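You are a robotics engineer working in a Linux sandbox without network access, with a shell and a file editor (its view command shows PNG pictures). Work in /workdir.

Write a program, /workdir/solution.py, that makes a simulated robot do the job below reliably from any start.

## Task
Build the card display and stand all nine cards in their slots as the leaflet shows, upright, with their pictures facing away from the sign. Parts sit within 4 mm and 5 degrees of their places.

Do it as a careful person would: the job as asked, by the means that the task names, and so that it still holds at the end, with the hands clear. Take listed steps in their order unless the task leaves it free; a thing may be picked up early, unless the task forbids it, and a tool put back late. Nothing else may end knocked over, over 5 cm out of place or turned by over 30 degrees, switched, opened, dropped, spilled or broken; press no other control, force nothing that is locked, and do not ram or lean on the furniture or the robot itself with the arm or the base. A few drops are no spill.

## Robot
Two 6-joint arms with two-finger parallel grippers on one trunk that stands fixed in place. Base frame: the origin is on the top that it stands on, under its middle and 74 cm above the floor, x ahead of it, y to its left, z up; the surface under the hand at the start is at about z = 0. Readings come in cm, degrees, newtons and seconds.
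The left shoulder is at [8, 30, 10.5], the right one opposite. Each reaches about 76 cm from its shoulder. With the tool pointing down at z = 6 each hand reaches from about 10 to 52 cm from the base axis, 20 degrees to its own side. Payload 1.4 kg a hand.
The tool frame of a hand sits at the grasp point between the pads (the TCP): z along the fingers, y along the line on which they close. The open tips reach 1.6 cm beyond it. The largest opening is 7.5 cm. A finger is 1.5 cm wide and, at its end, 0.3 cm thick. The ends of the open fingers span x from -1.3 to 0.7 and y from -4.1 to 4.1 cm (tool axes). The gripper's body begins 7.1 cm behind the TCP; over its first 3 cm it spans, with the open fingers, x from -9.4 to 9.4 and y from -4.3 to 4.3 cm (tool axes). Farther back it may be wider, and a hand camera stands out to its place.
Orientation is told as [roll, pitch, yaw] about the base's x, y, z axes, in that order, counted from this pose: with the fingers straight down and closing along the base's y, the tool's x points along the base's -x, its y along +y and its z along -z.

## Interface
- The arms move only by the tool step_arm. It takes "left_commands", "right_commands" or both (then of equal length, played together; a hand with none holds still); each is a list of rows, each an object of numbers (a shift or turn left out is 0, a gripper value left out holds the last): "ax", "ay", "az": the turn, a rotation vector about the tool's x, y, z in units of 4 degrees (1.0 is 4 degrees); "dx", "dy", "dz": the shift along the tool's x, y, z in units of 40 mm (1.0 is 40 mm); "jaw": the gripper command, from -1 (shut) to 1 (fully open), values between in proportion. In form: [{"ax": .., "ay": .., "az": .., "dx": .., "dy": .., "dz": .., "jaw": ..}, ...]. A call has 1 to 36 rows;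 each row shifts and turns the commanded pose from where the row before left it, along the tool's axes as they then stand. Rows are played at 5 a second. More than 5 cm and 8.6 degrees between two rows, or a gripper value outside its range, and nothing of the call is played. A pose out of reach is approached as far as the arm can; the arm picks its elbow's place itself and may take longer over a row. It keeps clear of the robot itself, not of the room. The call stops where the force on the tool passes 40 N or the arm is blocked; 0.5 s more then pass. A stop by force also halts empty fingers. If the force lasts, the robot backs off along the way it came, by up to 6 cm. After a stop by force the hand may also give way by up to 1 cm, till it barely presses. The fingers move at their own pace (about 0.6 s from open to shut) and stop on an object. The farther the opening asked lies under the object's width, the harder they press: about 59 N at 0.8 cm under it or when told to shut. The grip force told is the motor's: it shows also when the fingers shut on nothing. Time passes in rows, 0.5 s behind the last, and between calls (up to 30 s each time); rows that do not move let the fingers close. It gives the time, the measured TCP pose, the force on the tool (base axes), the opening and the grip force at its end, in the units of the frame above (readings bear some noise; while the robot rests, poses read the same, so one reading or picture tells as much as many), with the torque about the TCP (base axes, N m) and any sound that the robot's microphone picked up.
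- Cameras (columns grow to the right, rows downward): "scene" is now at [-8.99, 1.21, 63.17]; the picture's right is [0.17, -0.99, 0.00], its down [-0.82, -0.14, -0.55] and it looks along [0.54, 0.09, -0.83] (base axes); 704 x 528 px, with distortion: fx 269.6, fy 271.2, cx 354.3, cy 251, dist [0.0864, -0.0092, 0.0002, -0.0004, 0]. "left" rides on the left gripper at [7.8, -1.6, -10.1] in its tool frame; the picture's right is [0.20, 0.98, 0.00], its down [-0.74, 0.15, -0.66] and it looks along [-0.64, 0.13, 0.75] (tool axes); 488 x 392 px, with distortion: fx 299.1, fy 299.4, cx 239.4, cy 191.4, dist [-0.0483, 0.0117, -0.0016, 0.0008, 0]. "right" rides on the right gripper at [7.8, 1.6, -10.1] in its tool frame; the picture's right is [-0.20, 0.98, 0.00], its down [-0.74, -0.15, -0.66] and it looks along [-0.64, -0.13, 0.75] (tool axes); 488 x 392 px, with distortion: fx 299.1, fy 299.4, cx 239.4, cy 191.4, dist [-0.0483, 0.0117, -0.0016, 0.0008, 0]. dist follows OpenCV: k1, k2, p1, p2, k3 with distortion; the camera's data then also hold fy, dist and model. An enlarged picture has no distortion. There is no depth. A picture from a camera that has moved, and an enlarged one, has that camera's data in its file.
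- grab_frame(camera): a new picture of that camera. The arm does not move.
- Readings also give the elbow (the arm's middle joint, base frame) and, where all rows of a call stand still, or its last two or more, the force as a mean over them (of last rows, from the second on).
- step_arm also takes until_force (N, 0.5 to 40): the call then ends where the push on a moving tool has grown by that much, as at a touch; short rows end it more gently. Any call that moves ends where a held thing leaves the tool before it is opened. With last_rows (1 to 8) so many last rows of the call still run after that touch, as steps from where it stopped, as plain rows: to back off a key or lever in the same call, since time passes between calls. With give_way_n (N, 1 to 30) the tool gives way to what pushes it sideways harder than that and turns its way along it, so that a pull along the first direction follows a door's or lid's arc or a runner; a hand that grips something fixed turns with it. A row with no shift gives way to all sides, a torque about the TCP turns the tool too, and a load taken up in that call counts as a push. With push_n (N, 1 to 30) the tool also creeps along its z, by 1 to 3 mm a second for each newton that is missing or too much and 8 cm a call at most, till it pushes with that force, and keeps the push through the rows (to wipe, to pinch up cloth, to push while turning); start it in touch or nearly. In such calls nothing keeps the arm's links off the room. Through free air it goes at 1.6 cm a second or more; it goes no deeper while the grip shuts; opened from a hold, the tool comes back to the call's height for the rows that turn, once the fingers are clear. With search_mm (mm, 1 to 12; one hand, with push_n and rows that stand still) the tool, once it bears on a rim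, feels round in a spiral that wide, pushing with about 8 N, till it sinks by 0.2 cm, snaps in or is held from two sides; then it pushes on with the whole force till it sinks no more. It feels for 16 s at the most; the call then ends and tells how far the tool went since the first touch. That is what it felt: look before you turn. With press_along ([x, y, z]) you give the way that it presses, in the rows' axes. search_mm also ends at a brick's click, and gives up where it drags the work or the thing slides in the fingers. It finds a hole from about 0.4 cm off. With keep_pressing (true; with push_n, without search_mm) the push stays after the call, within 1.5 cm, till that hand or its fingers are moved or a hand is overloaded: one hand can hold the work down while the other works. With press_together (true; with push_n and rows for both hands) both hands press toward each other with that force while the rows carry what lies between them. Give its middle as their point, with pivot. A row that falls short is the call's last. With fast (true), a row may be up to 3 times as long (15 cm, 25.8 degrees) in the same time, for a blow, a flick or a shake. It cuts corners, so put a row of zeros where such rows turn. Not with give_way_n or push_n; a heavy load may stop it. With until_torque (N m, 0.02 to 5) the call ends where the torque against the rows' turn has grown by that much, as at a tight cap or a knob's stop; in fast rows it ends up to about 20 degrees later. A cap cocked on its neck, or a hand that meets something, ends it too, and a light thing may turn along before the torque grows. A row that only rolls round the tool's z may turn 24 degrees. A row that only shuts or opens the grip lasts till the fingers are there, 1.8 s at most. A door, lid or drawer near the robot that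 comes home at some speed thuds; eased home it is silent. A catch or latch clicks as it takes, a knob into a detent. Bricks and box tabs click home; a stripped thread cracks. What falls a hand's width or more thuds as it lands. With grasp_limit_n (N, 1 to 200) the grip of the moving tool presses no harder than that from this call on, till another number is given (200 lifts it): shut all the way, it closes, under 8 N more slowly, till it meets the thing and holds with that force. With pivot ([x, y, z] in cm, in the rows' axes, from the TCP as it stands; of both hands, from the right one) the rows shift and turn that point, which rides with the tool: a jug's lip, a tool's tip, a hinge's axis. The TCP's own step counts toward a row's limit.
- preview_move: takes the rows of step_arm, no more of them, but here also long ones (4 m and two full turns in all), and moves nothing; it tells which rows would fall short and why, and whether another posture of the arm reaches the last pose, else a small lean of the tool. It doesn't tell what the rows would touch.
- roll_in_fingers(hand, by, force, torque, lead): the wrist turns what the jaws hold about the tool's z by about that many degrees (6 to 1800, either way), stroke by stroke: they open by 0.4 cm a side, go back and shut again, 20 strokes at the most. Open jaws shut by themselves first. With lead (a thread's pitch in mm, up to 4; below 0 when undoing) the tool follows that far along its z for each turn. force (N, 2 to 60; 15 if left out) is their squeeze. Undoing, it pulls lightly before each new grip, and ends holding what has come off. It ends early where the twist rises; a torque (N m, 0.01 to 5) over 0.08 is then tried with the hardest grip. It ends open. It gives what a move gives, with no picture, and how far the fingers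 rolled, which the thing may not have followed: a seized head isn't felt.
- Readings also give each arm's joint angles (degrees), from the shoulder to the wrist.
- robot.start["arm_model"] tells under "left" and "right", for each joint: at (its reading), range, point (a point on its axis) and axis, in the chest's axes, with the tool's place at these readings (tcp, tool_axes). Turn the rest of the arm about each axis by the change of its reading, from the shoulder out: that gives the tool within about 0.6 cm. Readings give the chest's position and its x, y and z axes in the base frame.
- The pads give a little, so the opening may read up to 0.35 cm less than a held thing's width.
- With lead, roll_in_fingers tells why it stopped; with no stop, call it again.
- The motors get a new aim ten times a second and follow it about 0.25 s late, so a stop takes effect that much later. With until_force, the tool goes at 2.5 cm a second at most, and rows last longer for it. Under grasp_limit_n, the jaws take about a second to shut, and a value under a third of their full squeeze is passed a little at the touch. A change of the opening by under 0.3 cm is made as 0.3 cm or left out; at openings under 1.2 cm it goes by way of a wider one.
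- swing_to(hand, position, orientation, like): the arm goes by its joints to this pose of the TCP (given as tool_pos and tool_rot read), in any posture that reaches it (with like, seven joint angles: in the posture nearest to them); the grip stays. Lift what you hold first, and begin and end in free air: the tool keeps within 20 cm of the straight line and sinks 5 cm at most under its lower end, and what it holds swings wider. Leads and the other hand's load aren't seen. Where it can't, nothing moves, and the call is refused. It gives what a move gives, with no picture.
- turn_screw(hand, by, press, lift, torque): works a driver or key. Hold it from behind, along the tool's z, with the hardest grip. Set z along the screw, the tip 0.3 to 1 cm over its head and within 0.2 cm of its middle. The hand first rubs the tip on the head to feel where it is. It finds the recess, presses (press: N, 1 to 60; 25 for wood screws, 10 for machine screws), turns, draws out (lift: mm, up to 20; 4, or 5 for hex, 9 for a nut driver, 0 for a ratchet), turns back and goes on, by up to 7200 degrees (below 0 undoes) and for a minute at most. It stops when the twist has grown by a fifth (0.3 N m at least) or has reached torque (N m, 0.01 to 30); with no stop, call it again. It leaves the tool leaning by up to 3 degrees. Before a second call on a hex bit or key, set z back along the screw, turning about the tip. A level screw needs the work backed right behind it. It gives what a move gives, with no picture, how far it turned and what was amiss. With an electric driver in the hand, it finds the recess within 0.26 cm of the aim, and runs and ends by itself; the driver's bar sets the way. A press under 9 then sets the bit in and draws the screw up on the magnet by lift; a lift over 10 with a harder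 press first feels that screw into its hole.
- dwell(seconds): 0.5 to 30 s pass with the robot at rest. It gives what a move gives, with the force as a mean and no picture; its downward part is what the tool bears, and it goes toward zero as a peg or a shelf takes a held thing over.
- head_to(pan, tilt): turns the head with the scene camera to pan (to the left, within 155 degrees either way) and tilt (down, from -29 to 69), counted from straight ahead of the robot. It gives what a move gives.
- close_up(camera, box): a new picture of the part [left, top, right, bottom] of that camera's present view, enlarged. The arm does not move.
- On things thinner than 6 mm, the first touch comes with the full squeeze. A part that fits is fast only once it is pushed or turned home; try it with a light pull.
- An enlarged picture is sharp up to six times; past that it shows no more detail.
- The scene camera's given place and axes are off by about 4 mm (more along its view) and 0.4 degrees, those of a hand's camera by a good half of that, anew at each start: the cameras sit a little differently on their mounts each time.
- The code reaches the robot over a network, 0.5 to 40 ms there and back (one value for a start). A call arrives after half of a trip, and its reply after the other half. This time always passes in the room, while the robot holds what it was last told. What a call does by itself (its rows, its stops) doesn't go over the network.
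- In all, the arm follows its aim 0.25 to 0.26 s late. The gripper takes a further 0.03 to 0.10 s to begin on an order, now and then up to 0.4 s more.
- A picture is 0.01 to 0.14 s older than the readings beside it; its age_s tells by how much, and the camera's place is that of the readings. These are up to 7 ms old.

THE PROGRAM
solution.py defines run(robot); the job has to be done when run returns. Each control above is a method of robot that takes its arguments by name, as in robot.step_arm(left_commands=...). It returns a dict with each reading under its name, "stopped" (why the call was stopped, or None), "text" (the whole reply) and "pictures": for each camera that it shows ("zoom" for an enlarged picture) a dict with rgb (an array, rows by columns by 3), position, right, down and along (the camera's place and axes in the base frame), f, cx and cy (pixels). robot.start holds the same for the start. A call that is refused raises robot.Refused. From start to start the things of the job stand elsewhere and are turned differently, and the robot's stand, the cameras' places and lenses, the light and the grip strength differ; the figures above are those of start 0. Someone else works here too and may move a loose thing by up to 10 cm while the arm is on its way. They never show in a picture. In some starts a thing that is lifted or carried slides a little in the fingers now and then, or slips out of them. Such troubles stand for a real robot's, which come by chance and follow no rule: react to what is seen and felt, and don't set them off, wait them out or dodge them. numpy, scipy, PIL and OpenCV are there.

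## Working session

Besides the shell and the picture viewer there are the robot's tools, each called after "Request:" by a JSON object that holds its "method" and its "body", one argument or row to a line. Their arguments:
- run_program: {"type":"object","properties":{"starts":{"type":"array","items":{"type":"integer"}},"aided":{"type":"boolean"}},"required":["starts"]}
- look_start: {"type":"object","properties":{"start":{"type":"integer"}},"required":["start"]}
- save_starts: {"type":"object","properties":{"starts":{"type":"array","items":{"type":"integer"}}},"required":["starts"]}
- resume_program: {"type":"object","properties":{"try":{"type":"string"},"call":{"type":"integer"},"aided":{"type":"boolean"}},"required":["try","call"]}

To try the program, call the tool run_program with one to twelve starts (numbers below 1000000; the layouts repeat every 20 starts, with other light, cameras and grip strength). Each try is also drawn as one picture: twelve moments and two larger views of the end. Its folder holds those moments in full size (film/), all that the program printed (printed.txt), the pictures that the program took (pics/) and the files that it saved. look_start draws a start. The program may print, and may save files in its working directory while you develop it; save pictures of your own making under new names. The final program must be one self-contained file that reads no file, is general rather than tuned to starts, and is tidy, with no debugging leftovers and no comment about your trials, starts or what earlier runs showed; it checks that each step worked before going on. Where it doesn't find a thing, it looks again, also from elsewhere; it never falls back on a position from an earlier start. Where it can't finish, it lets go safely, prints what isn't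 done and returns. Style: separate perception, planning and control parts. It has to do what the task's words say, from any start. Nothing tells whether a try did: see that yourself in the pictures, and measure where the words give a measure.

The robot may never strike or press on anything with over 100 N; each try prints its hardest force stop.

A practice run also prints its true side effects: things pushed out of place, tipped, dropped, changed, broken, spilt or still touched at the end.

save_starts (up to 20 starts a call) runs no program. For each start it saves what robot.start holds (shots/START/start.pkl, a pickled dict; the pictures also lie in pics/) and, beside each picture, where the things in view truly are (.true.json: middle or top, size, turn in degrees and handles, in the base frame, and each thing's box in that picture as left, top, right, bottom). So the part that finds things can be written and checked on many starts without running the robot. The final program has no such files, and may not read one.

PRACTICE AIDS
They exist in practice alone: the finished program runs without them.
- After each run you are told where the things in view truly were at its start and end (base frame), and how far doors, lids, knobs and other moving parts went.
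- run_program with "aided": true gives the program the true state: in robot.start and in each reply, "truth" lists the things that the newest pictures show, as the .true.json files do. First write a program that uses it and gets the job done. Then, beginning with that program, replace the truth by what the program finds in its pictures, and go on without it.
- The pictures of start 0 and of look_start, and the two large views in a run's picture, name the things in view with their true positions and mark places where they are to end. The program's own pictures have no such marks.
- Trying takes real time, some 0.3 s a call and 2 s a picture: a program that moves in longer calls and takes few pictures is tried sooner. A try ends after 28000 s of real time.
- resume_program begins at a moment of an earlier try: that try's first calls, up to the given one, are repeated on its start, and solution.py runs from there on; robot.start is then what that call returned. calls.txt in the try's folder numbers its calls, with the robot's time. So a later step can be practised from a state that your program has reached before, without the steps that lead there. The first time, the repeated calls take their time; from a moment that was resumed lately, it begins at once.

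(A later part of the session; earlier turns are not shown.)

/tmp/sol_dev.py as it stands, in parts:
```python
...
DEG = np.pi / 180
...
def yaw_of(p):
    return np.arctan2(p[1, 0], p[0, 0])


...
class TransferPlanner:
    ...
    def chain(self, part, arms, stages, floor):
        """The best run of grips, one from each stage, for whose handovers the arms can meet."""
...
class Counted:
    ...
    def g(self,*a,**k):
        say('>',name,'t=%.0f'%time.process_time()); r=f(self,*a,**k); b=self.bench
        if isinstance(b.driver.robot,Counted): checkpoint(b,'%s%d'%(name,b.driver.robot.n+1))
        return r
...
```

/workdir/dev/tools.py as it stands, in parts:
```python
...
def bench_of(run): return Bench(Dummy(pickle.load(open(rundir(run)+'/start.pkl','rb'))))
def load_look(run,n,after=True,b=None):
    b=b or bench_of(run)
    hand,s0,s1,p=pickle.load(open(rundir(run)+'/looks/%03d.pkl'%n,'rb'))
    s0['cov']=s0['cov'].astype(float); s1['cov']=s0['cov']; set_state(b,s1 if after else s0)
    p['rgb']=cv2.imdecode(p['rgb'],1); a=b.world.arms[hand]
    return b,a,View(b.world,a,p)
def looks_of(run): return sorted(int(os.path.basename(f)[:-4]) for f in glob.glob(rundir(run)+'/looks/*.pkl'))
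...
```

View /workdir/view/b.png

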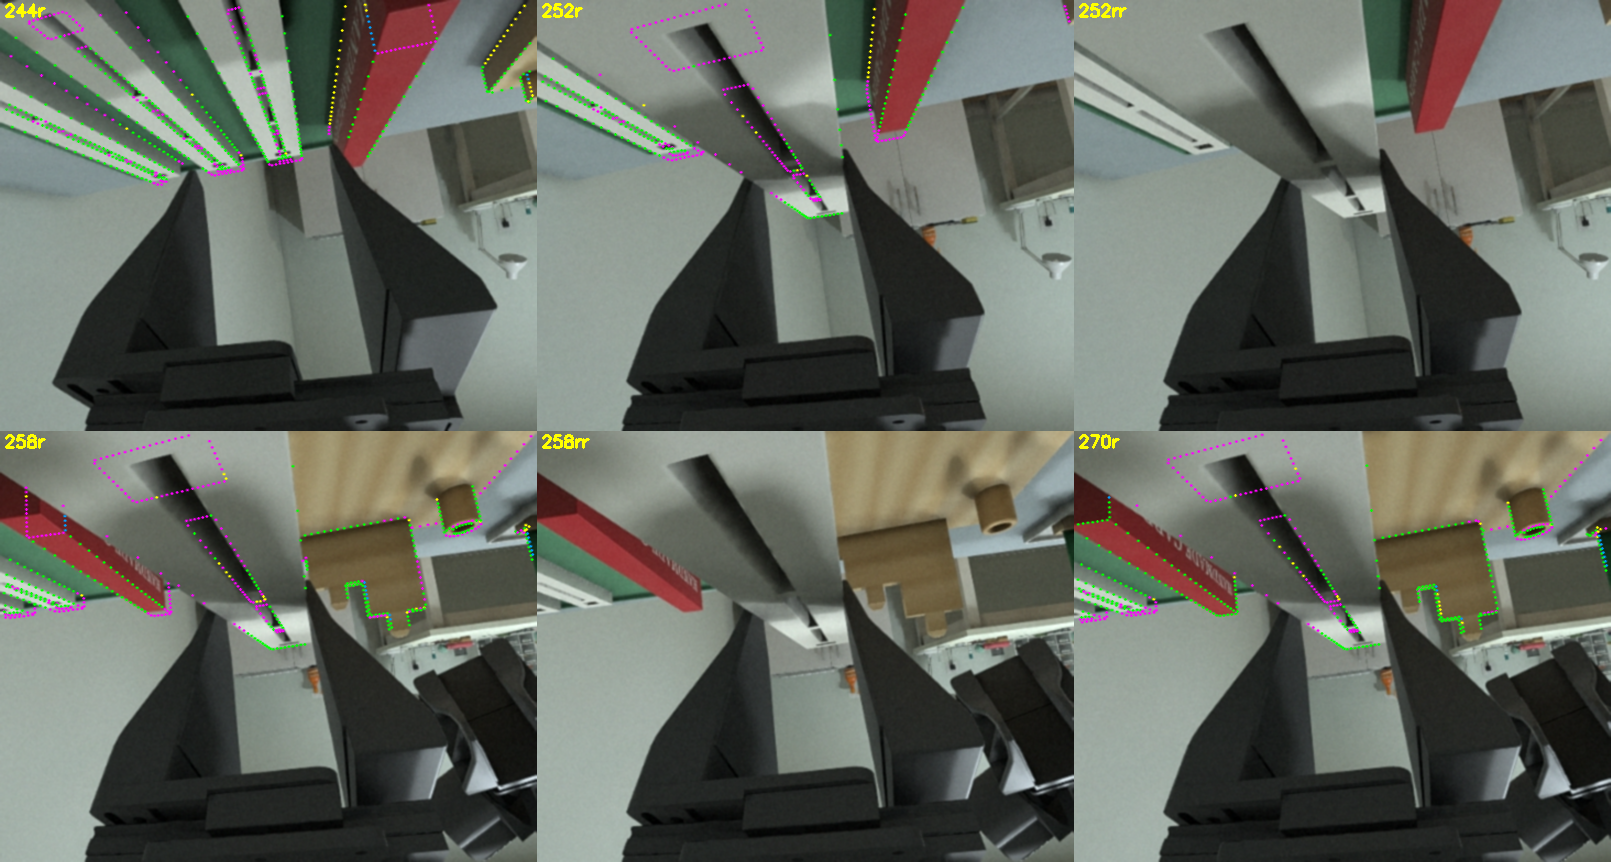

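```bash
cd /workdir/dev; head -32 ../runs/045_start44/log.txt | cut -c1-130; cat > t70.py <<'E'
from tools import *
for run in sys.argv[1:]:
    b=bench_of(run)
    for n in looks_of(run)[:24]:
        _,a,v=load_look(run,n,True,b)
        print(n,a.hand[0],*[('%s %.1f %.1f %.1f'%(g.name[:1],*g.local[:2,3],yaw_of(g.local)/DEG)) if g.known else '-' for g in b.fixtures],a.zeros.local.round(1),(a.mount.local[:3,3]-a.chain.foot).round(1),sep=' | ')
E
python3 t70.py 045_start44 045_start48
```

```text
> get_to_know t=0
  [6] look right z1.0 
  [8] look right z1.0 
  [10] look right z1.0 
  [12] look right z1.0 
  [14] look right z1.0 
  [16] look right z1.0 
  [18] look right z1.0 
  [22] look left z1.0 
  [24] look left z1.0 base 103/0.85 green tray 188/0.60
  [26] look left z1.0 base 146/0.69 green tray 355/0.78
  [28] look left z1.0 base 68/0.77
  [30] look left z1.0 base 54/0.84
  [32] look left z1.0 base 44/0.73
  [36] look right z1.0 base 156/0.80 green tray 416/0.76
  [38] look right z1.0 base 190/0.97 green tray 382/0.72
  [40] look right z1.0 base 8/0.38X green tray 159/0.74
  [42] look right z1.0 base 61/0.95
  [45] look right z1.0 base 192/0.88 white tray 147/0.82
  [47] look right z1.0 base 96/0.92 green tray 529/0.73
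  [49] look right z1.0 base 258/0.84 white tray 129/0.70 green tray 149/0.50X
  [51] look right z1.0 base 141/0.90 white tray 426/0.77
  [53] look right z1.0 base 222/0.96 white tray 63/0.88 green tray 143/0.74
  [55] look right z1.0 base 41/0.92 green tray 396/0.69
  [57] look right z1.0 base 207/0.91 white tray 12/0.90 green tray 167/0.74
  [59] look right z1.0 base 253/0.88 white tray 117/0.70 green tray 269/0.67
  [63] look left z1.0 base 171/0.95 white tray 107/0.89 green tray 364/0.80
  [65] look left z1.0 base 201/0.88 white tray 557/0.87 green tray 354/0.74
  [68] look left z1.0 base 67/0.49X white tray 670/0.82
  [70] look left z1.0 base 208/0.88 white tray 235/0.67 green tray 197/0.38X
  [72] look left z1.0 base 13/0.99 white tray 758/0.89
    way 2.8 5
6 | r | - | - | - | - | [0. 0. 0. 0. 0. 0.] | [0. 0. 0.]
8 | r | - | - | - | - | [0. 0. 0. 0. 0. 0.] | [0. 0. 0.]
10 | r | - | - | - | - | [0. 0. 0. 0. 0. 0.] | [0. 0. 0.]
12 | r | - | - | - | - | [0. 0. 0. 0. 0. 0.] | [0. 0. 0.]
14 | r | - | - | - | - | [0. 0. 0. 0. 0. 0.] | [0. 0. 0.]
16 | r | - | - | - | - | [0. 0. 0. 0. 0. 0.] | [0. 0. 0.]
18 | r | - | - | - | - | [0. 0. 0. 0. 0. 0.] | [0. 0. 0.]
22 | l | - | - | - | - | [0. 0. 0. 0. 0. 0.] | [0. 0. 0.]
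24 | l | b 45.9 -8.6 24.8 | - | g 70.5 -30.6 -138.3 | - | [-0.1  0.1  0.  -0.3  0.1 -0.9] | [-0.1 -0.1  0.1]
26 | l | b 46.0 -8.7 25.0 | - | g 70.5 -30.6 -138.3 | - | [-0.1  0.6  0.2 -0.6  0.3 -0.8] | [-0.2 -0.1  0.3]
28 | l | b 45.9 -8.5 24.8 | - | g 70.4 -30.5 -138.4 | - | [-0.1  0.4  0.1 -0.1  0.2 -1. ] | [ 0.  -0.1  0. ]
30 | l | b 45.9 -8.5 24.9 | - | g 70.4 -30.4 -138.4 | - | [-0.1  0.4  0.1  0.   0.2 -0.9] | [ 0.1 -0.1  0. ]
32 | l | b 46.0 -8.5 24.9 | - | g 70.4 -30.4 -138.4 | - | [-0.1  0.4  0.1 -0.1  0.1 -0.9] | [ 0.  -0.1  0. ]
36 | r | b 46.0 -8.5 24.9 | - | g 70.4 -30.4 -138.3 | l 51.2 -49.8 139.6 | [-0.1  0.1  0.1  5.4  0.1  3.8] | [ 2.3 -0.2 -0.5]
38 | r | b 46.0 -8.4 24.9 | - | g 70.5 -30.5 -138.3 | l 51.3 -49.8 139.6 | [-0.2  0.2  0.1  5.3 -0.1  3.8] | [ 2.2 -0.2 -0.4]
40 | r | b 45.9 -8.4 24.8 | - | g 70.3 -30.5 -138.3 | l 51.1 -49.8 139.5 | [-0.2  0.1  0.1  5.9 -0.6  4.2] | [ 2.5 -0.4 -0.8]
42 | r | b 45.8 -8.4 24.8 | - | g 70.3 -30.6 -138.4 | l 51.0 -49.8 139.5 | [-0.2  0.   0.1  6.  -0.6  4.1] | [ 2.6 -0.4 -0.9]
45 | r | b 45.9 -8.6 24.7 | w 24.7 15.3 134.9 | g 70.3 -30.7 -138.3 | l 51.0 -50.0 139.4 | [-0.2  0.8  0.2  5.7 -0.4  4.1] | [ 2.4 -0.3 -0.8]
47 | r | b 45.8 -8.6 24.7 | w 24.7 15.2 134.8 | g 70.4 -30.9 -138.3 | l 51.0 -50.1 139.4 | [-0.1  0.7 -0.   6.  -0.4  4.1] | [ 2.5 -0.2 -1. ]
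49 | r | b 45.9 -8.6 24.7 | w 24.7 15.2 134.8 | g 70.4 -30.9 -138.3 | l 51.0 -50.1 139.4 | [-0.1  0.7  0.1  5.9 -0.4  4.1] | [ 2.5 -0.2 -0.9]
51 | r | b 46.0 -8.6 24.8 | w 24.8 15.2 134.9 | g 70.5 -30.9 -138.3 | l 51.2 -50.1 139.4 | [-0.1  0.3  0.6  5.5 -0.3  3.9] | [ 2.5 -0.2 -0.8]
53 | r | b 45.9 -8.6 24.7 | w 24.8 15.2 134.9 | g 70.5 -30.9 -138.3 | l 51.2 -50.1 139.4 | [-0.1  0.2  0.5  5.6 -0.3  3.9] | [ 2.5 -0.2 -0.8]
55 | r | b 45.9 -8.6 24.8 | w 24.8 15.2 134.9 | g 70.5 -30.9 -138.3 | l 51.2 -50.1 139.4 | [-0.1  0.3  0.4  5.7 -0.3  3.9] | [ 2.5 -0.2 -0.8]
57 | r | b 46.0 -8.6 24.8 | w 24.8 15.2 134.9 | g 70.5 -30.9 -138.3 | l 51.2 -50.1 139.5 | [-0.1  0.4  0.4  5.7 -0.3  3.9] | [ 2.5 -0.2 -0.8]
6 | r | - | - | - | - | [0. 0. 0. 0. 0. 0.] | [0. 0. 0.]
8 | r | b 43.8 -10.8 127.0 | - | g 67.5 -33.6 -136.4 | - | [-0.1  0.6  0.1 -3.1  1.8 -0.8] | [-1.3  0.6  0.4]
10 | r | b 43.5 -10.8 127.4 | - | g 67.5 -33.4 -135.9 | - | [-0.2  0.6  0.  -2.8  1.6 -1.2] | [-1.1  0.7  0.3]
12 | r | b 43.5 -10.6 127.7 | - | g 67.5 -33.1 -135.7 | l 50.1 -44.6 124.7 | [-0.2  0.6 -0.2 -2.4  1.5 -1.5] | [-1.1  0.8  0. ]
14 | r | b 43.4 -10.6 127.8 | w 25.3 15.4 134.4 | g 67.5 -33.1 -135.6 | l 50.1 -44.6 124.8 | [-0.3  0.6 -0.3 -2.4  1.3 -1.5] | [-1.1  0.7 -0. ]
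17 | r | b 43.4 -10.4 128.2 | w 25.1 15.5 134.7 | g 67.7 -32.7 -135.2 | l 50.4 -44.3 125.2 | [-0.4  0.6 -0.4 -2.4  0.7 -1.7] | [-1.   0.6 -0. ]
19 | r | b 43.3 -10.4 128.3 | w 25.0 15.5 134.9 | g 67.6 -32.7 -135.1 | l 50.3 -44.3 125.3 | [-0.3  0.7 -0.3 -2.7  0.6 -1.7] | [-1.2  0.6  0. ]
21 | r | b 43.3 -10.4 128.2 | w 25.0 15.5 134.8 | g 67.6 -32.7 -135.2 | l 50.3 -44.3 125.3 | [-0.3  0.6 -0.2 -2.7  0.7 -1.7] | [-1.2  0.6  0. ]
23 | r | b 43.3 -10.4 128.1 | w 25.1 15.5 134.7 | g 67.6 -32.7 -135.3 | l 50.3 -44.3 125.2 | [-0.3  0.5 -0.3 -2.7  0.8 -1.6] | [-1.2  0.7 -0. ]
26 | r | b 43.3 -10.4 128.1 | w 25.1 15.5 134.7 | g 67.6 -32.8 -135.3 | l 50.3 -44.3 125.2 | [-0.3  0.4 -0.1 -2.8  0.8 -1.6] | [-1.2  0.7  0. ]
28 | r | b 43.3 -10.4 128.1 | w 25.1 15.5 134.7 | g 67.6 -32.8 -135.3 | l 50.3 -44.3 125.2 | [-0.3  0.4 -0.1 -2.9  0.9 -1.7] | [-1.2  0.7  0. ]
30 | r | b 43.3 -10.4 128.1 | w 25.1 15.5 134.7 | g 67.6 -32.7 -135.3 | l 50.3 -44.3 125.2 | [-0.3  0.4 -0.1 -2.9  0.9 -1.7] | [-1.2  0.7  0. ]
35 | l | b 43.5 -10.3 127.7 | w 25.4 15.8 134.3 | g 68.5 -33.5 -131.3 | l 50.2 -44.3 124.8 | [-0.4  1.6  0.3  1.7  0.1 -0.1] | [ 0.7 -0.6  1.4]
38 | l | b 45.7 -8.3 126.8 | w 25.4 15.8 134.5 | g 68.7 -33.6 -133.8 | l 50.4 -44.1 124.9 | [0.3 1.9 0.2 2.2 0.8 1.2] | [ 0.6 -0.5  1.7]
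40 | l | b 46.2 -8.1 126.6 | w 24.1 15.7 134.8 | g 69.2 -33.6 -133.9 | l 50.4 -44.1 124.8 | [0.3 1.8 0.4 2.9 1.2 0.7] | [ 0.9 -0.8  1.5]
43 | l | b 45.3 -7.9 126.6 | w 24.3 13.6 134.8 | g 68.3 -33.3 -134.1 | l 50.5 -44.0 124.9 | [ 0.6  1.5 -0.1  3.7  1.3  1.2] | [ 1.  -0.8  0.9]
46 | l | b 45.2 -7.9 126.5 | w 23.6 15.0 135.0 | g 68.1 -33.4 -134.2 | l 50.4 -43.9 124.8 | [0.6 1.5 0.1 4.  1.1 1. ] | [ 1.1 -0.9  0.7]
48 | l | b 45.1 -8.0 126.3 | w 23.6 14.9 134.8 | g 67.9 -33.5 -134.4 | l 50.4 -43.9 124.7 | [ 0.5  1.6 -0.2  4.5  1.2  0.8] | [ 1.1 -1.   0.7]
50 | l | b 44.3 -8.7 126.4 | w 23.3 14.6 134.5 | g 67.8 -33.6 -134.3 | l 50.4 -43.9 124.5 | [0.6 1.7 0.1 4.5 1.5 0.5] | [ 1.1 -1.2  0.8]
56 | r | b 44.1 -8.6 126.0 | w 23.0 14.8 134.2 | g 67.3 -33.6 -135.1 | l 50.5 -44.0 124.6 | [-0.8  0.3  0.  -3.   1.  -1.7] | [-0.8  1.4  0. ]
60 | r | b 44.1 -8.6 126.0 | w 23.0 14.8 134.2 | g 67.3 -33.5 -135.1 | l 50.5 -44.0 124.6 | [-0.8  0.3  0.  -3.   1.  -1.7] | [-0.8  1.4  0. ]
62 | r | b 44.1 -8.5 126.1 | w 23.0 14.9 134.2 | g 67.4 -33.4 -135.1 | l 50.5 -44.1 124.6 | [-0.9  0.3  0.  -3.   1.  -1.6] | [-0.8  1.4  0. ]
64 | r | b 44.1 -8.5 126.0 | w 22.9 14.9 134.2 | g 67.3 -33.4 -135.2 | l 50.5 -44.1 124.6 | [-0.8  0.3  0.  -3.   1.  -1.6] | [-0.8  1.4  0. ]
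66 | l | b 46.7 -5.6 126.0 | w 22.9 14.9 134.2 | g 67.3 -33.4 -135.2 | l 50.5 -44.1 124.6 | [0.8 1.7 1.1 3.4 1.5 0.4] | [ 1.  -0.9  1.3]
```

```bash
cd /workdir; sed -n 1,420p src/50_planning.py
```

```text
# ======================================================================================
# Planning
# ======================================================================================

LEVERS = np.array([1.0, 1.0, 0.8, 0.5, 0.4, 0.3])     # about how many cm a degree of each joint sweeps
TRUNK = balls((0, 0, 0), (-4, 0, 60), 16, 5.5)
WIDE_GAP, NARROW_GAP, LEAST_GAP, LEAST_SLACK = 2.8, 1.3, 0.15, 1.5

# Gaps to the leaflet, and what they count as. It is known less exactly than the rest, so more room is
# kept where there is some; where there is none, the room that the arms' models allow in excess is given up.
LEAFLET_GAPS = (-20.0, -0.8, 0.1, 0.9, 2.0, 3.5, 200.0), (-19.0, 0.13, 0.25, 0.55, 1.3, 2.8, 199.0)


class Room:
    """All that one arm has to keep clear of."""

    def __init__(self, world, arm, ignore=(), other_arm=True):
        self.arm = arm
        things = [thing for thing in world.things() if thing not in ignore and arm.tool not in thing.lineage()]
        self.poses, self.halves = world.boxes(things)
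        self.of_leaflet = np.repeat([t.name == "leaflet" for t in things], [len(t.shape.boxes) for t in things]) > 0
        feet = [balls(each.chain.foot * (1, 1, 0.3), each.chain.foot, 2, 6.0) for each in world.arms.values()]
        self.rounds = np.vstack([TRUNK] + feet)
        for each in world.arms.values():
            if each is not arm and other_arm:
                self.add_arm(each, each.joints, each.opening)

    def add_arm(self, arm, joints, opening):
        centres, radii = arm.balls(joints, opening)
        count = sum(map(len, arm.links))
        keep = (np.arange(len(radii)) < count) | (np.arange(len(radii)) % 2 == 0)
        rows = np.concatenate([centres, np.broadcast_to(radii[:, None] + 1.2, centres.shape[:-1] + (1,))], -1)
        self.rounds = np.vstack([self.rounds, rows[..., keep, :].reshape(-1, 4)])

    def distances(self, centres, radii, rounds=True):
        """How far each ball is from the nearest thing, or from the table top."""
        points = centres.reshape(-1, 3).astype(np.float32)
        result, to_leaflet = points[:, 2].copy(), np.zeros(len(points), np.float32)
        to_box = inverse(self.poses).astype(np.float32)
        turns, shifts = to_box[:, :3, :3].transpose(2, 1, 0).reshape(3, -1), to_box[:, :3, 3].T.ravel()
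        halves, middles = self.halves.T.ravel().astype(np.float32), self.rounds[:, :3].T.astype(np.float32)
        for first in range(0, len(points), 2000):
            some, nearest = points[first:first + 2000], result[first:first + 2000]
            beyond = np.maximum(np.abs(some @ turns + shifts) - halves, 0).reshape(len(some), 3, -1)
            squares = np.einsum("nik,nik->nk", beyond, beyond)
            to_leaflet[first:first + 2000] = np.sqrt(squares[:, self.of_leaflet].min(1, initial=1e4))
            squares[:, self.of_leaflet] = 1e4
            np.minimum(nearest, np.sqrt(squares.min(1, initial=1e4)), out=nearest)
            if rounds:
                squares = (some * some).sum(1)[:, None] - 2 * some @ middles + (middles * middles).sum(0)
                np.minimum(nearest, (np.sqrt(np.abs(squares)) - self.rounds[:, 3].astype(np.float32)).min(1), out=nearest)
        gaps, leaflet_gaps = (each.reshape(centres.shape[:-1]) - radii for each in (result, to_leaflet))
        return np.minimum(gaps, np.interp(leaflet_gaps, *LEAFLET_GAPS))

    def gaps(self, joints, opening, load=None):
        """The arm's least distance from everything in each posture, with the part that it carries."""
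        if not len(joints):
            return np.zeros(0)
        centres, radii = self.arm.balls(joints, opening)
        upper = len(self.arm.links[0])
        hand = sum(map(len, self.arm.links[:3]))
        radii = radii + np.where(np.arange(len(radii)) < hand, 0.6, 0.0)
        if load is not None:
            centres = np.concatenate([centres, transform(self.arm.true_tool(joints), load)], -2)
            radii = np.r_[radii, np.full(len(load), 0.15)]
        folded = np.linalg.norm(centres[:, hand:, None] - centres[:, None, :upper], axis=-1).min(-1)
        return np.minimum.reduce([self.distances(centres[:, upper:], radii[upper:]).min(-1),
                                  self.distances(centres[:, :upper], radii[:upper], rounds=False).min(-1),
                                  (folded - radii[hand:] - radii[0]).min(-1)])


def close_to_home(arm, postures):
    """Walls are not modelled, so the hand goes no farther out than the work itself makes it."""
    tools = arm.true_tool(postures)
    return np.linalg.norm(tools[..., :2, 3] - arm.chain.foot[:2], axis=-1) < 56


def joint_line(a, b, step):
    return line(a, b, 2 + int(np.linalg.norm((b - a) * LEVERS) / step))


class Router:
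    """Finds a way through the room from one posture to another."""

    def __init__(self, room, opening, gap, random):
        self.room, self.opening, self.gap, self.random, self.load = room, opening, gap, random, room.arm.load()

    def reach(self, a, b):
        """The last free posture on the line from a to b. The gap asked for narrows towards the way's ends."""
        postures = joint_line(a, b, 1.2)
        from_ends = np.linalg.norm((postures[:, None] - self.ends) * LEVERS, axis=-1)
        wanted = np.minimum(np.interp(from_ends, (10, 16), (0.75, self.gap)), self.end_gaps - 0.1 + 0.12 * from_ends).min(1)
        for first in range(1, len(postures), 12):
            some = slice(first, first + 12)
            fine = ((self.room.gaps(postures[some], self.opening, self.load) > wanted[some])
                    & (self.room.arm.slack(postures[some]) > self.least_slack))
            if not fine.all():
                return postures[max(first + fine.argmin() - 2, 0)]
        return b

    def free(self, a, b):
        return self.reach(a, b) is b

    def route(self, start, goal, tries):
        self.set_ends(start, goal)
        if self.free(start, goal):
            return [start, goal]
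        out, back = self.escape(start), self.escape(goal)
        way = self.connect(out[-1], back[-1], tries)
        return way and out[:-1] + way + back[-2::-1]

    def set_ends(self, start, goal):
        self.ends = np.array([start, goal])
        self.end_gaps = self.room.gaps(self.ends, self.opening, self.load)
        self.least_slack = min(self.room.arm.slack(self.ends).min() - 1, 0.0)

    def escape(self, posture):
        """Moves out of a tight place, each to where there is the most room: short ones, or long ones in the pads' plane."""
        way, arm, random = [posture], self.room.arm, self.random
        shares = np.arange(1, 13)[:, None, None] / 12
        for _ in range(6):
            gap = self.room.gaps(way[-1][None], self.opening, self.load)[0]
            if gap > self.gap:
                break
            steps = unit(random.standard_normal((80, 6))) / LEVERS * random.uniform(1, 4, (80, 1))
            slides = pose(shares * random.normal(0, 7, (200, 3)) * (1, 0, 1), shares * random.normal(0, 0.2, (200, 1)) * Y)
            moves = np.concatenate([way[-1] + shares * steps, arm.solve(arm.true_tool(way[-1]) @ slides)], 1)
            moves = moves[:, (arm.slack(moves).min(0) > min(arm.slack(way[-1]) - 0.5, 1.0))
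                          & (np.abs(moves[-1] - way[-1]).max(1) < 50)]
            for index in (11, 5, 2, 8, 0, 1, 3, 4, 6, 7, 9, 10):
                least = gap + 0.03 if index == 11 else min(gap - 0.05, 0.75)
                moves = moves[:, self.room.gaps(moves[index], self.opening, self.load) > least]
            if moves.size:
                lengths = np.linalg.norm((moves[-1] - way[-1]) * LEVERS, axis=1)
                best = np.argmax(np.minimum(self.room.gaps(moves[-1], self.opening, self.load), self.gap + 1.2) - 0.02 * lengths)
                way += list(moves[3::4, best] if lengths[best] > 4 else moves[-1:, best])
        return way

    def connect(self, start, goal, tries):
        self.set_ends(start, goal)
        if self.free(start, goal):
            return [start, goal]
        trees, arm = [[(start, None)], [(goal, None)]], self.room.arm
        for attempt in range(tries):
            grown, other = trees[attempt % 2], trees[1 - attempt % 2]
            middle = grown[self.random.integers(len(grown))][0] if attempt % 4 < 2 else (start + goal) / 2
            scatter = self.random.uniform(5, 20 + attempt / 15) * self.random.standard_normal(6) / np.sqrt(LEVERS)
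            aim = np.clip(middle + scatter - np.abs(scatter[1]) * np.eye(6)[1], TRUE_LOW + 5, TRUE_HIGH - 5)
            if arm.slack(aim) > 0 and close_to_home(arm, aim):
                reached = self.grow(grown, aim)
                if reached is not None and self.grow(other, reached) is reached:
                    halves = [self.branch(tree) for tree in trees]
                    return self.shortened(halves[0][::-1] + halves[1][1:])
        return None

    def grow(self, tree, aim):
        nearest = np.linalg.norm((np.array([posture for posture, _ in tree]) - aim) * LEVERS, axis=1).argmin()
        reached = self.reach(tree[nearest][0], aim)
        if reached is not aim and np.linalg.norm((reached - tree[nearest][0]) * LEVERS) < 2:
            return None
        tree.append((reached, nearest))
        return reached

    @staticmethod
    def branch(tree):
        postures, index = [], len(tree) - 1
        while index is not None:
            posture, index = tree[index]
            postures.append(posture)
        return postures

    def shortened(self, way):
        for _ in range(3):
            index = 1
            while index < len(way) - 1:
                before, corner, after = way[index - 1:index + 2]
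                if self.free(before, after):
                    del way[index]
                    continue
                pulled = corner + self.random.uniform(0.2, 0.6, 6) * ((before + after) / 2 - corner)
                if self.free(before, pulled) and self.free(pulled, after):
                    way[index] = pulled
                index += 1
        return way


FINGER_ROOM = 2.0          # how much wider than a part the fingers open
PAD_POINTS = np.array([(x, 0, z) for x in (-0.5, 0.4) for z in (1.3, 0.7, 0.0, -0.7)])
MOUTH_GAP = 0.45           # how far over its mouth a part is aimed before it goes in
TILTS = np.array([0, -7, 7, -14, 14]) * DEG       # a part that lies loose rolls into line with the pads


def finger_opening(width):
    return min(width + FINGER_ROOM, OPEN)


def box_distances(points, poses, halves):
    """How far each point is from the nearest of these boxes."""
    local = np.einsum("kij,...j->...ki", inverse(poses)[:, :3, :3], points) + inverse(poses)[:, :3, 3]
    return np.linalg.norm(np.maximum(np.abs(local) - halves, 0), axis=-1).min(-1)


class Grips:
    """Ways for one arm to hold a part: tool poses in the part's frame, widths, and how good each is."""

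    def __init__(self, poses, widths, merits):
        self.poses, self.widths, self.merits = poses, widths, merits

    @classmethod
    def of(cls, arm, shape, poses, widths, least_overlap):
        """Those whose pads lie well on the part while the gripper's body keeps off it."""
        body = arm.links[-1]
        gaps = (box_distances(transform(poses, body[:, :3]), shape.boxes, shape.halves) - body[:, 3]).min(1)
        overlap = (box_distances(transform(poses, PAD_POINTS), shape.boxes, shape.halves) < 0.02).mean(1)
        twist = shape.weight * np.linalg.norm(np.cross(poses[:, :3, 3] - shape.middle, poses[:, :3, 1]), axis=1) / 100
        return cls(poses, widths, -0.6 * (1 - overlap) - (twist / 0.14) ** 2)[(gaps > 0.7) & (overlap > least_overlap)]

    def __len__(self):
        return len(self.poses)

    def __add__(self, other):
        return Grips(np.r_[self.poses, other.poses], np.r_[self.widths, other.widths], np.r_[self.merits, other.merits])

    def __getitem__(self, index):
        return Grips(self.poses[index], self.widths[index], self.merits[index])


class Station:
    """Each grip's worth where a part is taken or left, with the tool's pose and its way off with open fingers."""

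    def __init__(self, room, shape, where, depth, grips):
        arm, count = room.arm, len(grips)
        tilts = TILTS if depth == 0 else TILTS[:1]
        rolled = pose(shape.middle, np.outer(tilts, shape.long_axis)) @ pose(-shape.middle)
        turns = (rolled[:, None] @ shape.turns).reshape(-1, 4, 4)
        tools = (where @ turns[:, None] @ grips.poses).reshape(-1, 4, 4)
        widths, rise = np.tile(grips.widths, len(turns)), (depth + MOUTH_GAP) * Z
        slack = np.minimum(*(arm.slack(arm.solve(each)) for each in (tools, shifted(tools, rise))))
        ranks = np.argsort(np.argsort(-np.minimum(slack, 30).reshape(-1, count), 0), 0).ravel()
        gaps, exits = np.full(len(tools), -9.0), np.zeros((len(tools), 3))
        for width in np.unique(widths):
            chosen = np.flatnonzero((slack > LEAST_SLACK) & (ranks < 12) & (widths == width))
            gaps[chosen], exits[chosen] = self.clearances(room, tools[chosen], width, rise)
        merits = np.where(gaps > LEAST_GAP, -0.4 / np.maximum(gaps, 0.1) - 3.0 / np.clip(slack, 1, 15), -np.inf)
        merits -= np.repeat((tilts / TILTS.max()) ** 2, len(shape.turns) * count)
        best = merits.reshape(-1, count).argmax(0) * count + np.arange(count)
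        self.merits, self.tools, self.exits = merits[best], tools[best], exits[best]

    @staticmethod
    def clearances(room, tools, width, rise):
        arm, opening = room.arm, finger_opening(width)
        gaps, exits = room.gaps(arm.solve(tools), opening), np.zeros((len(tools), 3))
        for share in (0.0, 0.5, 1.0):
            free = gaps > LEAST_GAP
            gaps[free] = np.minimum(gaps[free], room.gaps(arm.solve(shifted(tools[free], share * rise)), width))
        back, best = -tools[:, :3, 2], np.full(len(tools), -9.0)
        for way in (back, unit(back + Z), unit(back * (1, 1, 0.1)), unit(back * (1, 1, 0) + 3 * Z)):
            postures = [arm.solve(shifted(tools, length * way)) for length in (2, 4)]
            open_to_try = np.flatnonzero((gaps > LEAST_GAP) & (best < 0.8) & (arm.slack(postures[1]) > LEAST_SLACK))
            rating = np.minimum(*(room.gaps(each[open_to_try], opening) for each in postures))
            better = rating > best[open_to_try] + 0.1
            exits[open_to_try[better]], best[open_to_try[better]] = way[open_to_try[better]], rating[better]
        return np.minimum(gaps, best + 0.1), exits


def straight_way(room, tool, direction, least, most, opening, load=None):
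    """Postures along a straight line: this far at least, and on while there is room."""
    lengths = np.linspace(0, most, 2 + int(most / 0.5))
    postures = room.arm.solve(shifted(tool, np.outer(lengths, direction)))
    slack = room.arm.slack(postures)
    gaps = room.gaps(postures, opening, load)
    fine = (slack > 0.5) & ((lengths <= least + 0.01) | (gaps > np.minimum(np.maximum.accumulate(gaps), 1.0) - 0.05))
    return postures[:max(1, int(np.cumprod(fine).sum()))]


class GripperSpace:
    """How far each point near a gripper is from it, so that two grips on one part are quickly compared."""
    LOW, HIGH, CELL = np.array([-18.0, -10, -30]), np.array([16.0, 10, 8]), 0.5

    def __init__(self, arm, opening):
        wrist = balls((-4.4, 0, -20), (-4.4, 0, -24), 2, 6.0)
        self.balls = np.vstack([arm.links[-1], finger_balls(opening), wrist])
        axes = [np.arange(low, high, self.CELL, dtype=np.float32) for low, high in zip(self.LOW, self.HIGH)]
        self.field = np.full([len(axis) for axis in axes], 9, np.float32)
        for *centre, radius in self.balls.astype(np.float32):
            x, y, z = np.ix_(*((axis - at) ** 2 for axis, at in zip(axes, centre)))
            np.minimum(self.field, np.sqrt(x + y + z) - radius, out=self.field)

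    def gaps(self, poses, other, other_poses):
        """The gap between the grippers for each pair of tool poses."""
        result = np.zeros((len(poses), len(other_poses)))
        points = transform(other_poses, other.balls[:, :3]).astype(np.float32)
        for row, to_tool in zip(result, inverse(poses).astype(np.float32)):
            cells = np.rint((points @ to_tool[:3, :3].T + (to_tool[:3, 3] - self.LOW)) / self.CELL).astype(int)
            cells = np.clip(cells, 0, np.array(self.field.shape) - 1)
            row[:] = (self.field[cells[..., 0], cells[..., 1], cells[..., 2]] - other.balls[:, 3]).min(1)
        return result


MEETING_LOW, MEETING_HIGH = np.array([18.0, -22, 16]), np.array([48.0, 22, 46])
HANDOVER_COST, FAILURE_COST, MOST_GRIPS = 1.3, 1.6, 130


class Leg:
    """One arm's share in moving a part: its grip, and the part's pose when it takes over from the other arm."""

    def __init__(self, arm, grip, width):
        self.arm, self.grip, self.width, self.meeting = arm, grip, width, None

    @classmethod
    def of(cls, arm):
        """The leg on which an arm now is."""
        return cls(arm, inverse(arm.held().local), arm.held().width)

    def grips(self):
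        return Grips(self.grip[None], np.array([self.width]), np.zeros(1))


class TransferPlanner:
    """Chooses the grips, and the handovers between them, that get a part from where it is to where it belongs."""

    def __init__(self, world, random):
        self.world, self.random = world, random
        self.arms = list(world.arms.values())
        self.spaces, self.grips = {}, {}
        self.failures = []      # legs in which something went wrong, each with its part

    def space(self, arm, width):
        if (arm, width) not in self.spaces:
            self.spaces[arm, width] = GripperSpace(arm, finger_opening(width))
        return self.spaces[arm, width]

    def all_grips(self, arm, shape, rescue=False):
        if (arm, shape, rescue) not in self.grips:
            chosen = shape.rescues == rescue
            self.grips[arm, shape, rescue] = Grips.of(arm, shape, shape.grips[chosen], shape.widths[chosen], 0.2 if rescue else 0.3)
        return self.grips[arm, shape, rescue]

    def rated(self, arm, part, where, depth, grips):
        room = Room(self.world, arm, [part], other_arm=False)
        merits = Station(room, part.shape, where, depth, grips).merits if len(grips) else 0.0
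        for failed, leg in self.failures:
            if failed is part and leg.arm is arm:
                shifts, turns = size_of(inverse(leg.grip) @ grips.poses)
                merits = merits - FAILURE_COST * np.exp(-(shifts / 2.5) ** 2 - (turns / (20 * DEG)) ** 2)
        return Grips(grips.poses, grips.widths, grips.merits + merits)

    def best_leg(self, part, wheres, depth, preference=lambda grips: 0.0):
        """The best grip of either arm on a part that stays in its place, and has room at each of these poses."""
        options = []
        for arm in self.arms:
            grips = self.all_grips(arm, part.shape)
            grips = Grips(grips.poses, grips.widths, grips.merits + preference(grips.poses))
            for where in wheres:
                grips = self.rated(arm, part, where, depth, grips[np.isfinite(grips.merits)])
            options += [(merit, Leg(arm, *grip)) for merit, *grip in zip(grips.merits, grips.poses, grips.widths)]
        merit, leg = max(options, key=lambda option: option[0], default=(-np.inf, None))
        return leg if np.isfinite(merit) else None

    def some(self, grips):
        """The better grips, with chance in the choice so that they differ."""
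        order = np.argsort(-grips.merits - self.random.uniform(0, 1, len(grips)))[:MOST_GRIPS]
        return grips[order[np.isfinite(grips.merits[order])]]

    def plan(self, part, where, depth):
        """The legs of the best way found, with its merit."""
        shape, options, starts, ends = part.shape, [], {}, {}
        for arm in self.arms:
            grips = self.all_grips(arm, shape)
            ends[arm] = self.rated(arm, part, where, depth, grips)
            if part.parent not in self.world.tools():
                starts[arm] = self.rated(arm, part, part.pose(), part.depth, grips)
                direct = Grips(grips.poses, grips.widths, starts[arm].merits + ends[arm].merits - grips.merits)
                if part.pose()[2, 2] < 0.7 and shape.rescues.any():
                    starts[arm] += self.rated(arm, part, part.pose(), part.depth, self.all_grips(arm, shape, rescue=True))
            elif part.parent is arm.tool:
                starts[arm] = Leg.of(arm).grips()
                direct = self.rated(arm, part, where, depth, starts[arm])
            else:
                continue
            best = direct.merits.argmax()
            options.append((direct.merits[best], [Leg(arm, direct.poses[best], direct.widths[best])]))
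        merit, legs = max(options, key=lambda option: option[0])
        stages = {arm: [self.some(grips)] for arm, grips in starts.items() if np.isfinite(grips.merits).any()}
        for count in (1, 2, 3):
            for first, before in stages.items():
                arms = [self.arms[(self.arms.index(first) + k) % 2] for k in range(count + 1)]
                if count > 1:
                    before.append(self.some(self.between(arms[-2], shape, before[-1], arms[-3])))
                bound = before[0].merits.max() + ends[arms[-1]].merits.max(initial=-np.inf) - count * HANDOVER_COST
                if bound > merit:
                    found = self.chain(part, arms, before + [self.some(ends[arms[-1]])], merit)
                    merit, legs = found or (merit, legs)
        return merit, legs if np.isfinite(merit) else None

    def between(self, arm, shape, before, giver):
        """Grips that may serve on the way, rated by the room that they leave to the giver's."""
        grips = self.all_grips(arm, shape)
        grips = grips[self.random.permutation(len(grips))[:3 * MOST_GRIPS]]
        fits = self.pairings(giver, before[:20], arm, grips)
        return Grips(grips.poses, grips.widths, np.where(np.isfinite(fits).any(0), grips.merits, -np.inf))

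    def pairings(self, giver, given, taker, taken):
        """The merit of each handover from one of these grips to one of those."""
        gaps = np.zeros((len(given), len(taken)))
        for width, other_width in itertools.product(np.unique(given.widths), np.unique(taken.widths)):
            rows, columns = np.flatnonzero(given.widths == width), np.flatnonzero(taken.widths == other_width)
            gaps[np.ix_(rows, columns)] = self.space(giver, width).gaps(
                given.poses[rows], self.space(taker, other_width), taken.poses[columns])
        return np.where(gaps > 0.8, -0.5 / np.clip(gaps, 0.8, 3.0) - HANDOVER_COST, -np.inf)

    def chain(self, part, arms, stages, floor):
        """The best run of grips, one from each stage, for whose handovers the arms can meet."""
        if not all(map(len, stages)):
            return None
        tables = [self.pairings(arms[k], stages[k], arms[k + 1], stages[k + 1]) for k in range(len(arms) - 1)]
        for _ in range(12):
            totals, choices = stages[0].merits, []
```

```bash
cd /workdir; sed -n 420,550p src/50_planning.py; sed -n 16,60p dev/tools.py; for s in 43 46 50; do grep -B6 -A3 'straighten .* None' runs/045_start$s/log.txt | cut -c1-140; ls -t runs/045_start$s/cp_* | head -2; done
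```

```text
            totals, choices = stages[0].merits, []
            for table, stage in zip(tables, stages[1:]):
                choices.append((totals[:, None] + table).argmax(0))
                totals = (totals[:, None] + table).max(0) + stage.merits
            if totals.max() <= floor:
                return None
            picks = [totals.argmax()]
            for choice in choices[::-1]:
                picks.insert(0, choice[picks[0]])
            legs = [Leg(arm, stage.poses[k], stage.widths[k]) for arm, stage, k in zip(arms, stages, picks)]
            for k, (giver, taker) in enumerate(zip(legs, legs[1:])):
                taker.meeting = self.meeting(part, giver, taker)
                if taker.meeting is None:
                    alike = [np.abs(stage.poses[:, :3, :3] - leg.grip[:3, :3]).max((1, 2)) < 0.3
                             for stage, leg in ((stages[k], giver), (stages[k + 1], taker))]
                    tables[k][np.ix_(*alike)] = -np.inf
                    break
            else:
                return totals.max(), legs
        return None

    def meeting(self, part, giver, taker, tries=25000):
        """A pose of the part in the air at which both arms reach their grips with room to spare."""
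        poses = pose(self.random.uniform(MEETING_LOW, MEETING_HIGH, (tries, 3)),
                     Rotation.random(tries, self.random).as_rotvec()) @ pose(-part.shape.middle)
        merits = np.zeros(tries)
        for back, leg in itertools.product((0, 5), (giver, taker)):
            slack = leg.arm.slack(leg.arm.solve(poses @ leg.grip @ pose(-back * Z)))
            poses, merits = poses[slack > 5], (merits - 1 / np.clip(slack, 1, 20))[slack > 5]
        merits -= 0.003 * poses[:, 2, 3]
        for where in poses[np.argsort(-merits)[:60]]:
            if all(self.has_room(part, where, *legs) for legs in ((giver, taker), (taker, giver))):
                return where
        return None

    def has_room(self, part, where, leg, other_leg):
        arm, other = leg.arm, other_leg.arm
        room, opening = Room(self.world, arm, [part], other_arm=False), finger_opening(leg.width)
        postures = arm.solve(where @ leg.grip @ pose(np.outer((0, -5), Z)))
        if room.gaps(postures, opening, transform(inverse(leg.grip), part.shape.skin)).min() < 2.5:
            return False
        (centres, radii), (others, other_radii) = (arm.balls(postures, opening),
                                                   other.balls(other.solve(where @ other_leg.grip), opening))
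        links = sum(map(len, arm.links[:3]))
        gaps = np.linalg.norm(centres[:, :links, None] - others, axis=-1) - radii[:links, None] - other_radii
        return gaps.min() > 2.5 and box_distances(transform(inverse(where), centres[0, :links]), part.shape.boxes,
                                                  part.shape.halves).min() > 6.5


def aim_for(place, base):
    """Where a part has to go: its place, moved along with the parts that it sits on."""
    nominal = base.pose() @ place.local
    wanted = transform(nominal, place.ends)
    actual = np.array([point if support is None else
                       transform(support.part.pose() @ inverse(base.pose() @ support.local), point[None])[0]
                       for point, support in zip(wanted, place.supports)])
    turn = np.cross(unit(wanted[1] - wanted[0]), unit(actual[1] - actual[0]))
    return pose(actual.mean(0), turn) @ pose(-wanted.mean(0)) @ nominal


def push_stroke(card, seat):
    """Between which two poses beside its seat a hand works that pushes a leaning card upright."""
    top = transform(inverse(seat) @ card.pose(), CARD_HEIGHT * Z[None])[0, 1]
    return seat @ pose(0.7 * top * Y), seat @ pose(-0.2 * np.sign(top) * Y)


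def top_middle(grips):
    """A card is best pushed at the middle of its top."""
    return np.where(grips[:, 2, 3] > 7, 0.4 * (grips[:, 2, 3] - CARD_HEIGHT) - 0.25 * np.abs(grips[:, 0, 3]), -np.inf)


def next_aim(misses, capture):
    """Where a part most likely goes in, given where it did not and how far off it may be."""
    grid = np.stack(np.meshgrid(*[np.linspace(-3, 3, 31)] * 2, indexing="ij"), -1)
    chance = (1 + np.sum(grid ** 2, -1) / 1.5) ** -3.0
    for miss in misses:
        chance *= 1 - 0.8 * np.exp(-np.sum((grid - miss / capture) ** 4, -1))
    return grid.reshape(-1, 2)[ndimage.gaussian_filter(chance, 3.0).argmax()] * capture


def resting_posture(room, random, tries=20000):
    """A free posture in which the held part is just over the bare table, and lies as flat as it can."""
    arm, part = room.arm, room.arm.held()
    tools = pose(random.uniform(MEETING_LOW, MEETING_HIGH, (tries, 3)) * (1, 2, 0), Rotation.random(tries, random).as_rotvec())
    tools = tools[tools[:, 2, 2] < -0.3]
    tools = shifted(tools, np.outer(0.7 - transform(tools, arm.load())[..., 2].min(1), Z))
    postures = arm.solve(tools[np.argsort((tools @ part.local @ pose(part.shape.middle))[:, 2, 3])])
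    postures = postures[arm.slack(postures) > 8]
    return next(iter(postures[room.gaps(postures, finger_opening(part.width), arm.load()) > 0.5]), None)


def viewpoints(room, target, distances, random, count, ceiling=0.0):
    """Free postures from which the arm's camera has the target in the open part of its picture."""
    arm, tries = room.arm, 30000
    rise, around = np.arcsin(random.uniform(0.2, 1, tries)), random.uniform(0, 2 * np.pi, tries)
    back = np.c_[np.cos(rise) * np.cos(around), np.cos(rise) * np.sin(around), np.sin(rise)]
    right = unit(np.cross(back, random.standard_normal((tries, 3))))
    cameras = from_axes(right, np.cross(right, back), -back, target + back * random.uniform(*distances, (tries, 1)))
    cameras = cameras @ pose(turn=np.c_[random.uniform(-24, -10, tries), random.uniform(-12, 12, tries),
                                        np.zeros(tries)] * DEG)
    postures = arm.solve(cameras @ inverse(arm.camera.local))
    postures = postures[arm.slack(postures) > 6]
    postures = postures[close_to_home(arm, postures)]
    centres, radii = arm.balls(postures, arm.opening)
    upper = len(arm.links[0])
    lowest = (centres[:, upper:, 2] - radii[upper:]).min(1)
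    postures = postures[(lowest > ceiling) & ((postures[:, 1] < 15) | (ceiling == 0))][:4 * count]
    return postures[room.gaps(postures, arm.opening) > 2.0][:count]


def gain_of_view(world, arm, posture, things, matter, points=None):
    """How much surer a picture of these points from this posture would make us of what matters (rows of unknowns)."""
    now, moved = arm.read, np.abs(posture - arm.joints).max() > 0.1
    arm.read = arm.reading(posture)
    samples = Samples(world, Sight(arm, points), things, 9.0)
    rates = samples.rates(world) if len(samples.rows) > 8 else np.zeros((0, len(world.covariance)))
    arm.read = now
    if not len(rates):
        return 0.0
    rates = np.linalg.qr(rates * np.sqrt(samples.trust() / 2)[:, None], mode="r")
    covariance = world.covariance.copy()
    if moved:
        covariance[arm.tool.unknowns], covariance[:, arm.tool.unknowns] = 0, 0
        covariance[arm.tool.unknowns, arm.tool.unknowns] = np.diag(JOINT_PLAY ** 2)
    cross = matter @ covariance @ rates.T
    before = np.eye(len(matter)) + matter @ covariance @ matter.T
    after = before - cross @ np.linalg.solve(np.eye(len(rates)) + rates @ covariance @ rates.T, cross.T)
    return 0.5 * (np.linalg.slogdet(before)[1] - np.linalg.slogdet(after)[1])
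def rundir(r): return sorted(glob.glob(f'/workdir/runs/{r}')+glob.glob(f'/workdir/runs/{r}_*'))[-1]
class Dummy:
    Refused=Exception
    def __init__(s,start): s.start=start
def bench_of(run): return Bench(Dummy(pickle.load(open(rundir(run)+'/start.pkl','rb'))))
def load_look(run,n,after=True,b=None):
    b=b or bench_of(run)
    hand,s0,s1,p=pickle.load(open(rundir(run)+'/looks/%03d.pkl'%n,'rb'))
    s0['cov']=s0['cov'].astype(float); s1['cov']=s0['cov']; set_state(b,s1 if after else s0)
    p['rgb']=cv2.imdecode(p['rgb'],1); a=b.world.arms[hand]
    return b,a,View(b.world,a,p)
def looks_of(run): return sorted(int(os.path.basename(f)[:-4]) for f in glob.glob(rundir(run)+'/looks/*.pkl'))
def raw(v,s=1): return cv2.resize(np.clip(v.rgb[:,:,::-1],0,255).astype(np.uint8),None,fx=s,fy=s,interpolation=cv2.INTER_CUBIC)
def rectify(v,frame,xr,yr,s=30,step=1):
    xs=np.arange(xr[0]*s,xr[1]*s)/s;ys=np.arange(yr[1]*s,yr[0]*s,-1)/s
    P=np.stack(np.broadcast_arrays(xs[None],ys[:,None],0),-1).reshape(-1,3)
    px=v.project(transform(inverse(v.camera.pose())@frame,P)).reshape(len(ys),len(xs),2)
    im=np.clip(v.colours(px)[:,:,::-1],0,255).astype(np.uint8).copy();im[~v.inside(px,0)]=0
    for x in np.arange(np.ceil(xr[0]/step)*step,xr[1],step):
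        u=int(round((x-xr[0])*s));cv2.putText(im,'%g'%x,(u-5,10),0,.33,(255,255,0),1)
        for y in np.arange(np.ceil(yr[0]/step)*step,yr[1],step):
            w=int(round((yr[1]-y)*s));cv2.circle(im,(u,w),1,(255,0,0),-1);cv2.putText(im,'%g'%y,(0,w+4),0,.33,(255,255,0),1)
    return im
def load_cp(run,name):
    b=bench_of(run); b.job=Job(b); set_state(b,pickle.load(open(rundir(run)+'/cp_%s.pkl'%name,'rb'))[1]); return b
def binding(w,arm,q,opening,ignore=()):
    c,r=arm.balls(q[None],opening); c=c[0]; out=[]
    for t in w.things():
        if t in ignore or t.parent is arm.tool: continue
        d=box_distances(c,*w.boxes([t]))-r; out.append((round(d.min(),2),t.name,int(d.argmin())))
    R=Room(w,arm); d=np.linalg.norm(c[6:,None]-R.rounds[:,:3],axis=-1)-r[6:,None]-R.rounds[:,3]; out.append((round(d.min(),2),'round',np.unravel_index(d.argmin(),d.shape)))
    return sorted(out,key=lambda o:o[0])[:4]
def plays(run):
    out=[]; f=open(rundir(run)+'/plays.pkl','rb')
    while True:
        try: out.append(pickle.load(f))
        except EOFError: return out
  [1089] look right z1.5 base 694/0.88 teal card 82/0.83 orange card 103/0.94 black card 86/0.82
    doubt 0.97
  sits orange card 0.94 [ 0.09 -0.1   0.05] [ 0.49  0.01 -0.26]
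  sits teal card 0.83 [0.02 0.29 0.03] [-5.84  0.24 -0.06]
  sits black card 0.82 [-0.05 -0.19  0.11] [ 0.34 -0.53 -0.09]
> mend t=114
straighten teal card None
  sits teal card 0.83 [0.02 0.29 0.03] [-5.84  0.24 -0.06]
reseat teal card None
checkpoint mend1090 1090
runs/045_start43/cp_mend1090.pkl
runs/045_start43/cp_mend1082.pkl
  [1064] look right z1.5 base 631/0.87 black card 53/0.83
    doubt 0.93
  sits orange card 0.96 [ 0.12 -0.15  0.  ] [ 0.19 -0.03  0.12]
  sits teal card 0.88 [0.05 0.34 0.  ] [-6.09 -0.02  0.18]
  sits black card 0.83 [0.17 0.01 0.  ] [-0.17  0.25 -1.55]
> mend t=129
straighten teal card None
  sits teal card 0.88 [0.05 0.34 0.  ] [-6.09 -0.02  0.18]
reseat teal card None
checkpoint mend1065 1065
runs/045_start46/cp_mend1065.pkl
runs/045_start46/cp_mend1056.pkl
  [1090] look right z1.5 base 663/0.77 teal card 62/0.88 orange card 110/0.86 black card 79/0.79
    doubt 0.95
  sits orange card 0.86 [ 0.1  -0.21  0.07] [ 0.38 -0.17  0.38]
  sits teal card 0.88 [ 0.14 -0.14  0.06] [ 0.21 -0.12  0.6 ]
  sits black card 0.79 [0.14 0.32 0.03] [-5.72 -0.01  0.51]
> mend t=118
straighten black card None
  sits black card 0.79 [0.14 0.32 0.03] [-5.72 -0.01  0.51]
reseat black card None
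checkpoint mend1091 1091
runs/045_start50/cp_mend1091.pkl
runs/045_start50/cp_mend1084.pkl
```

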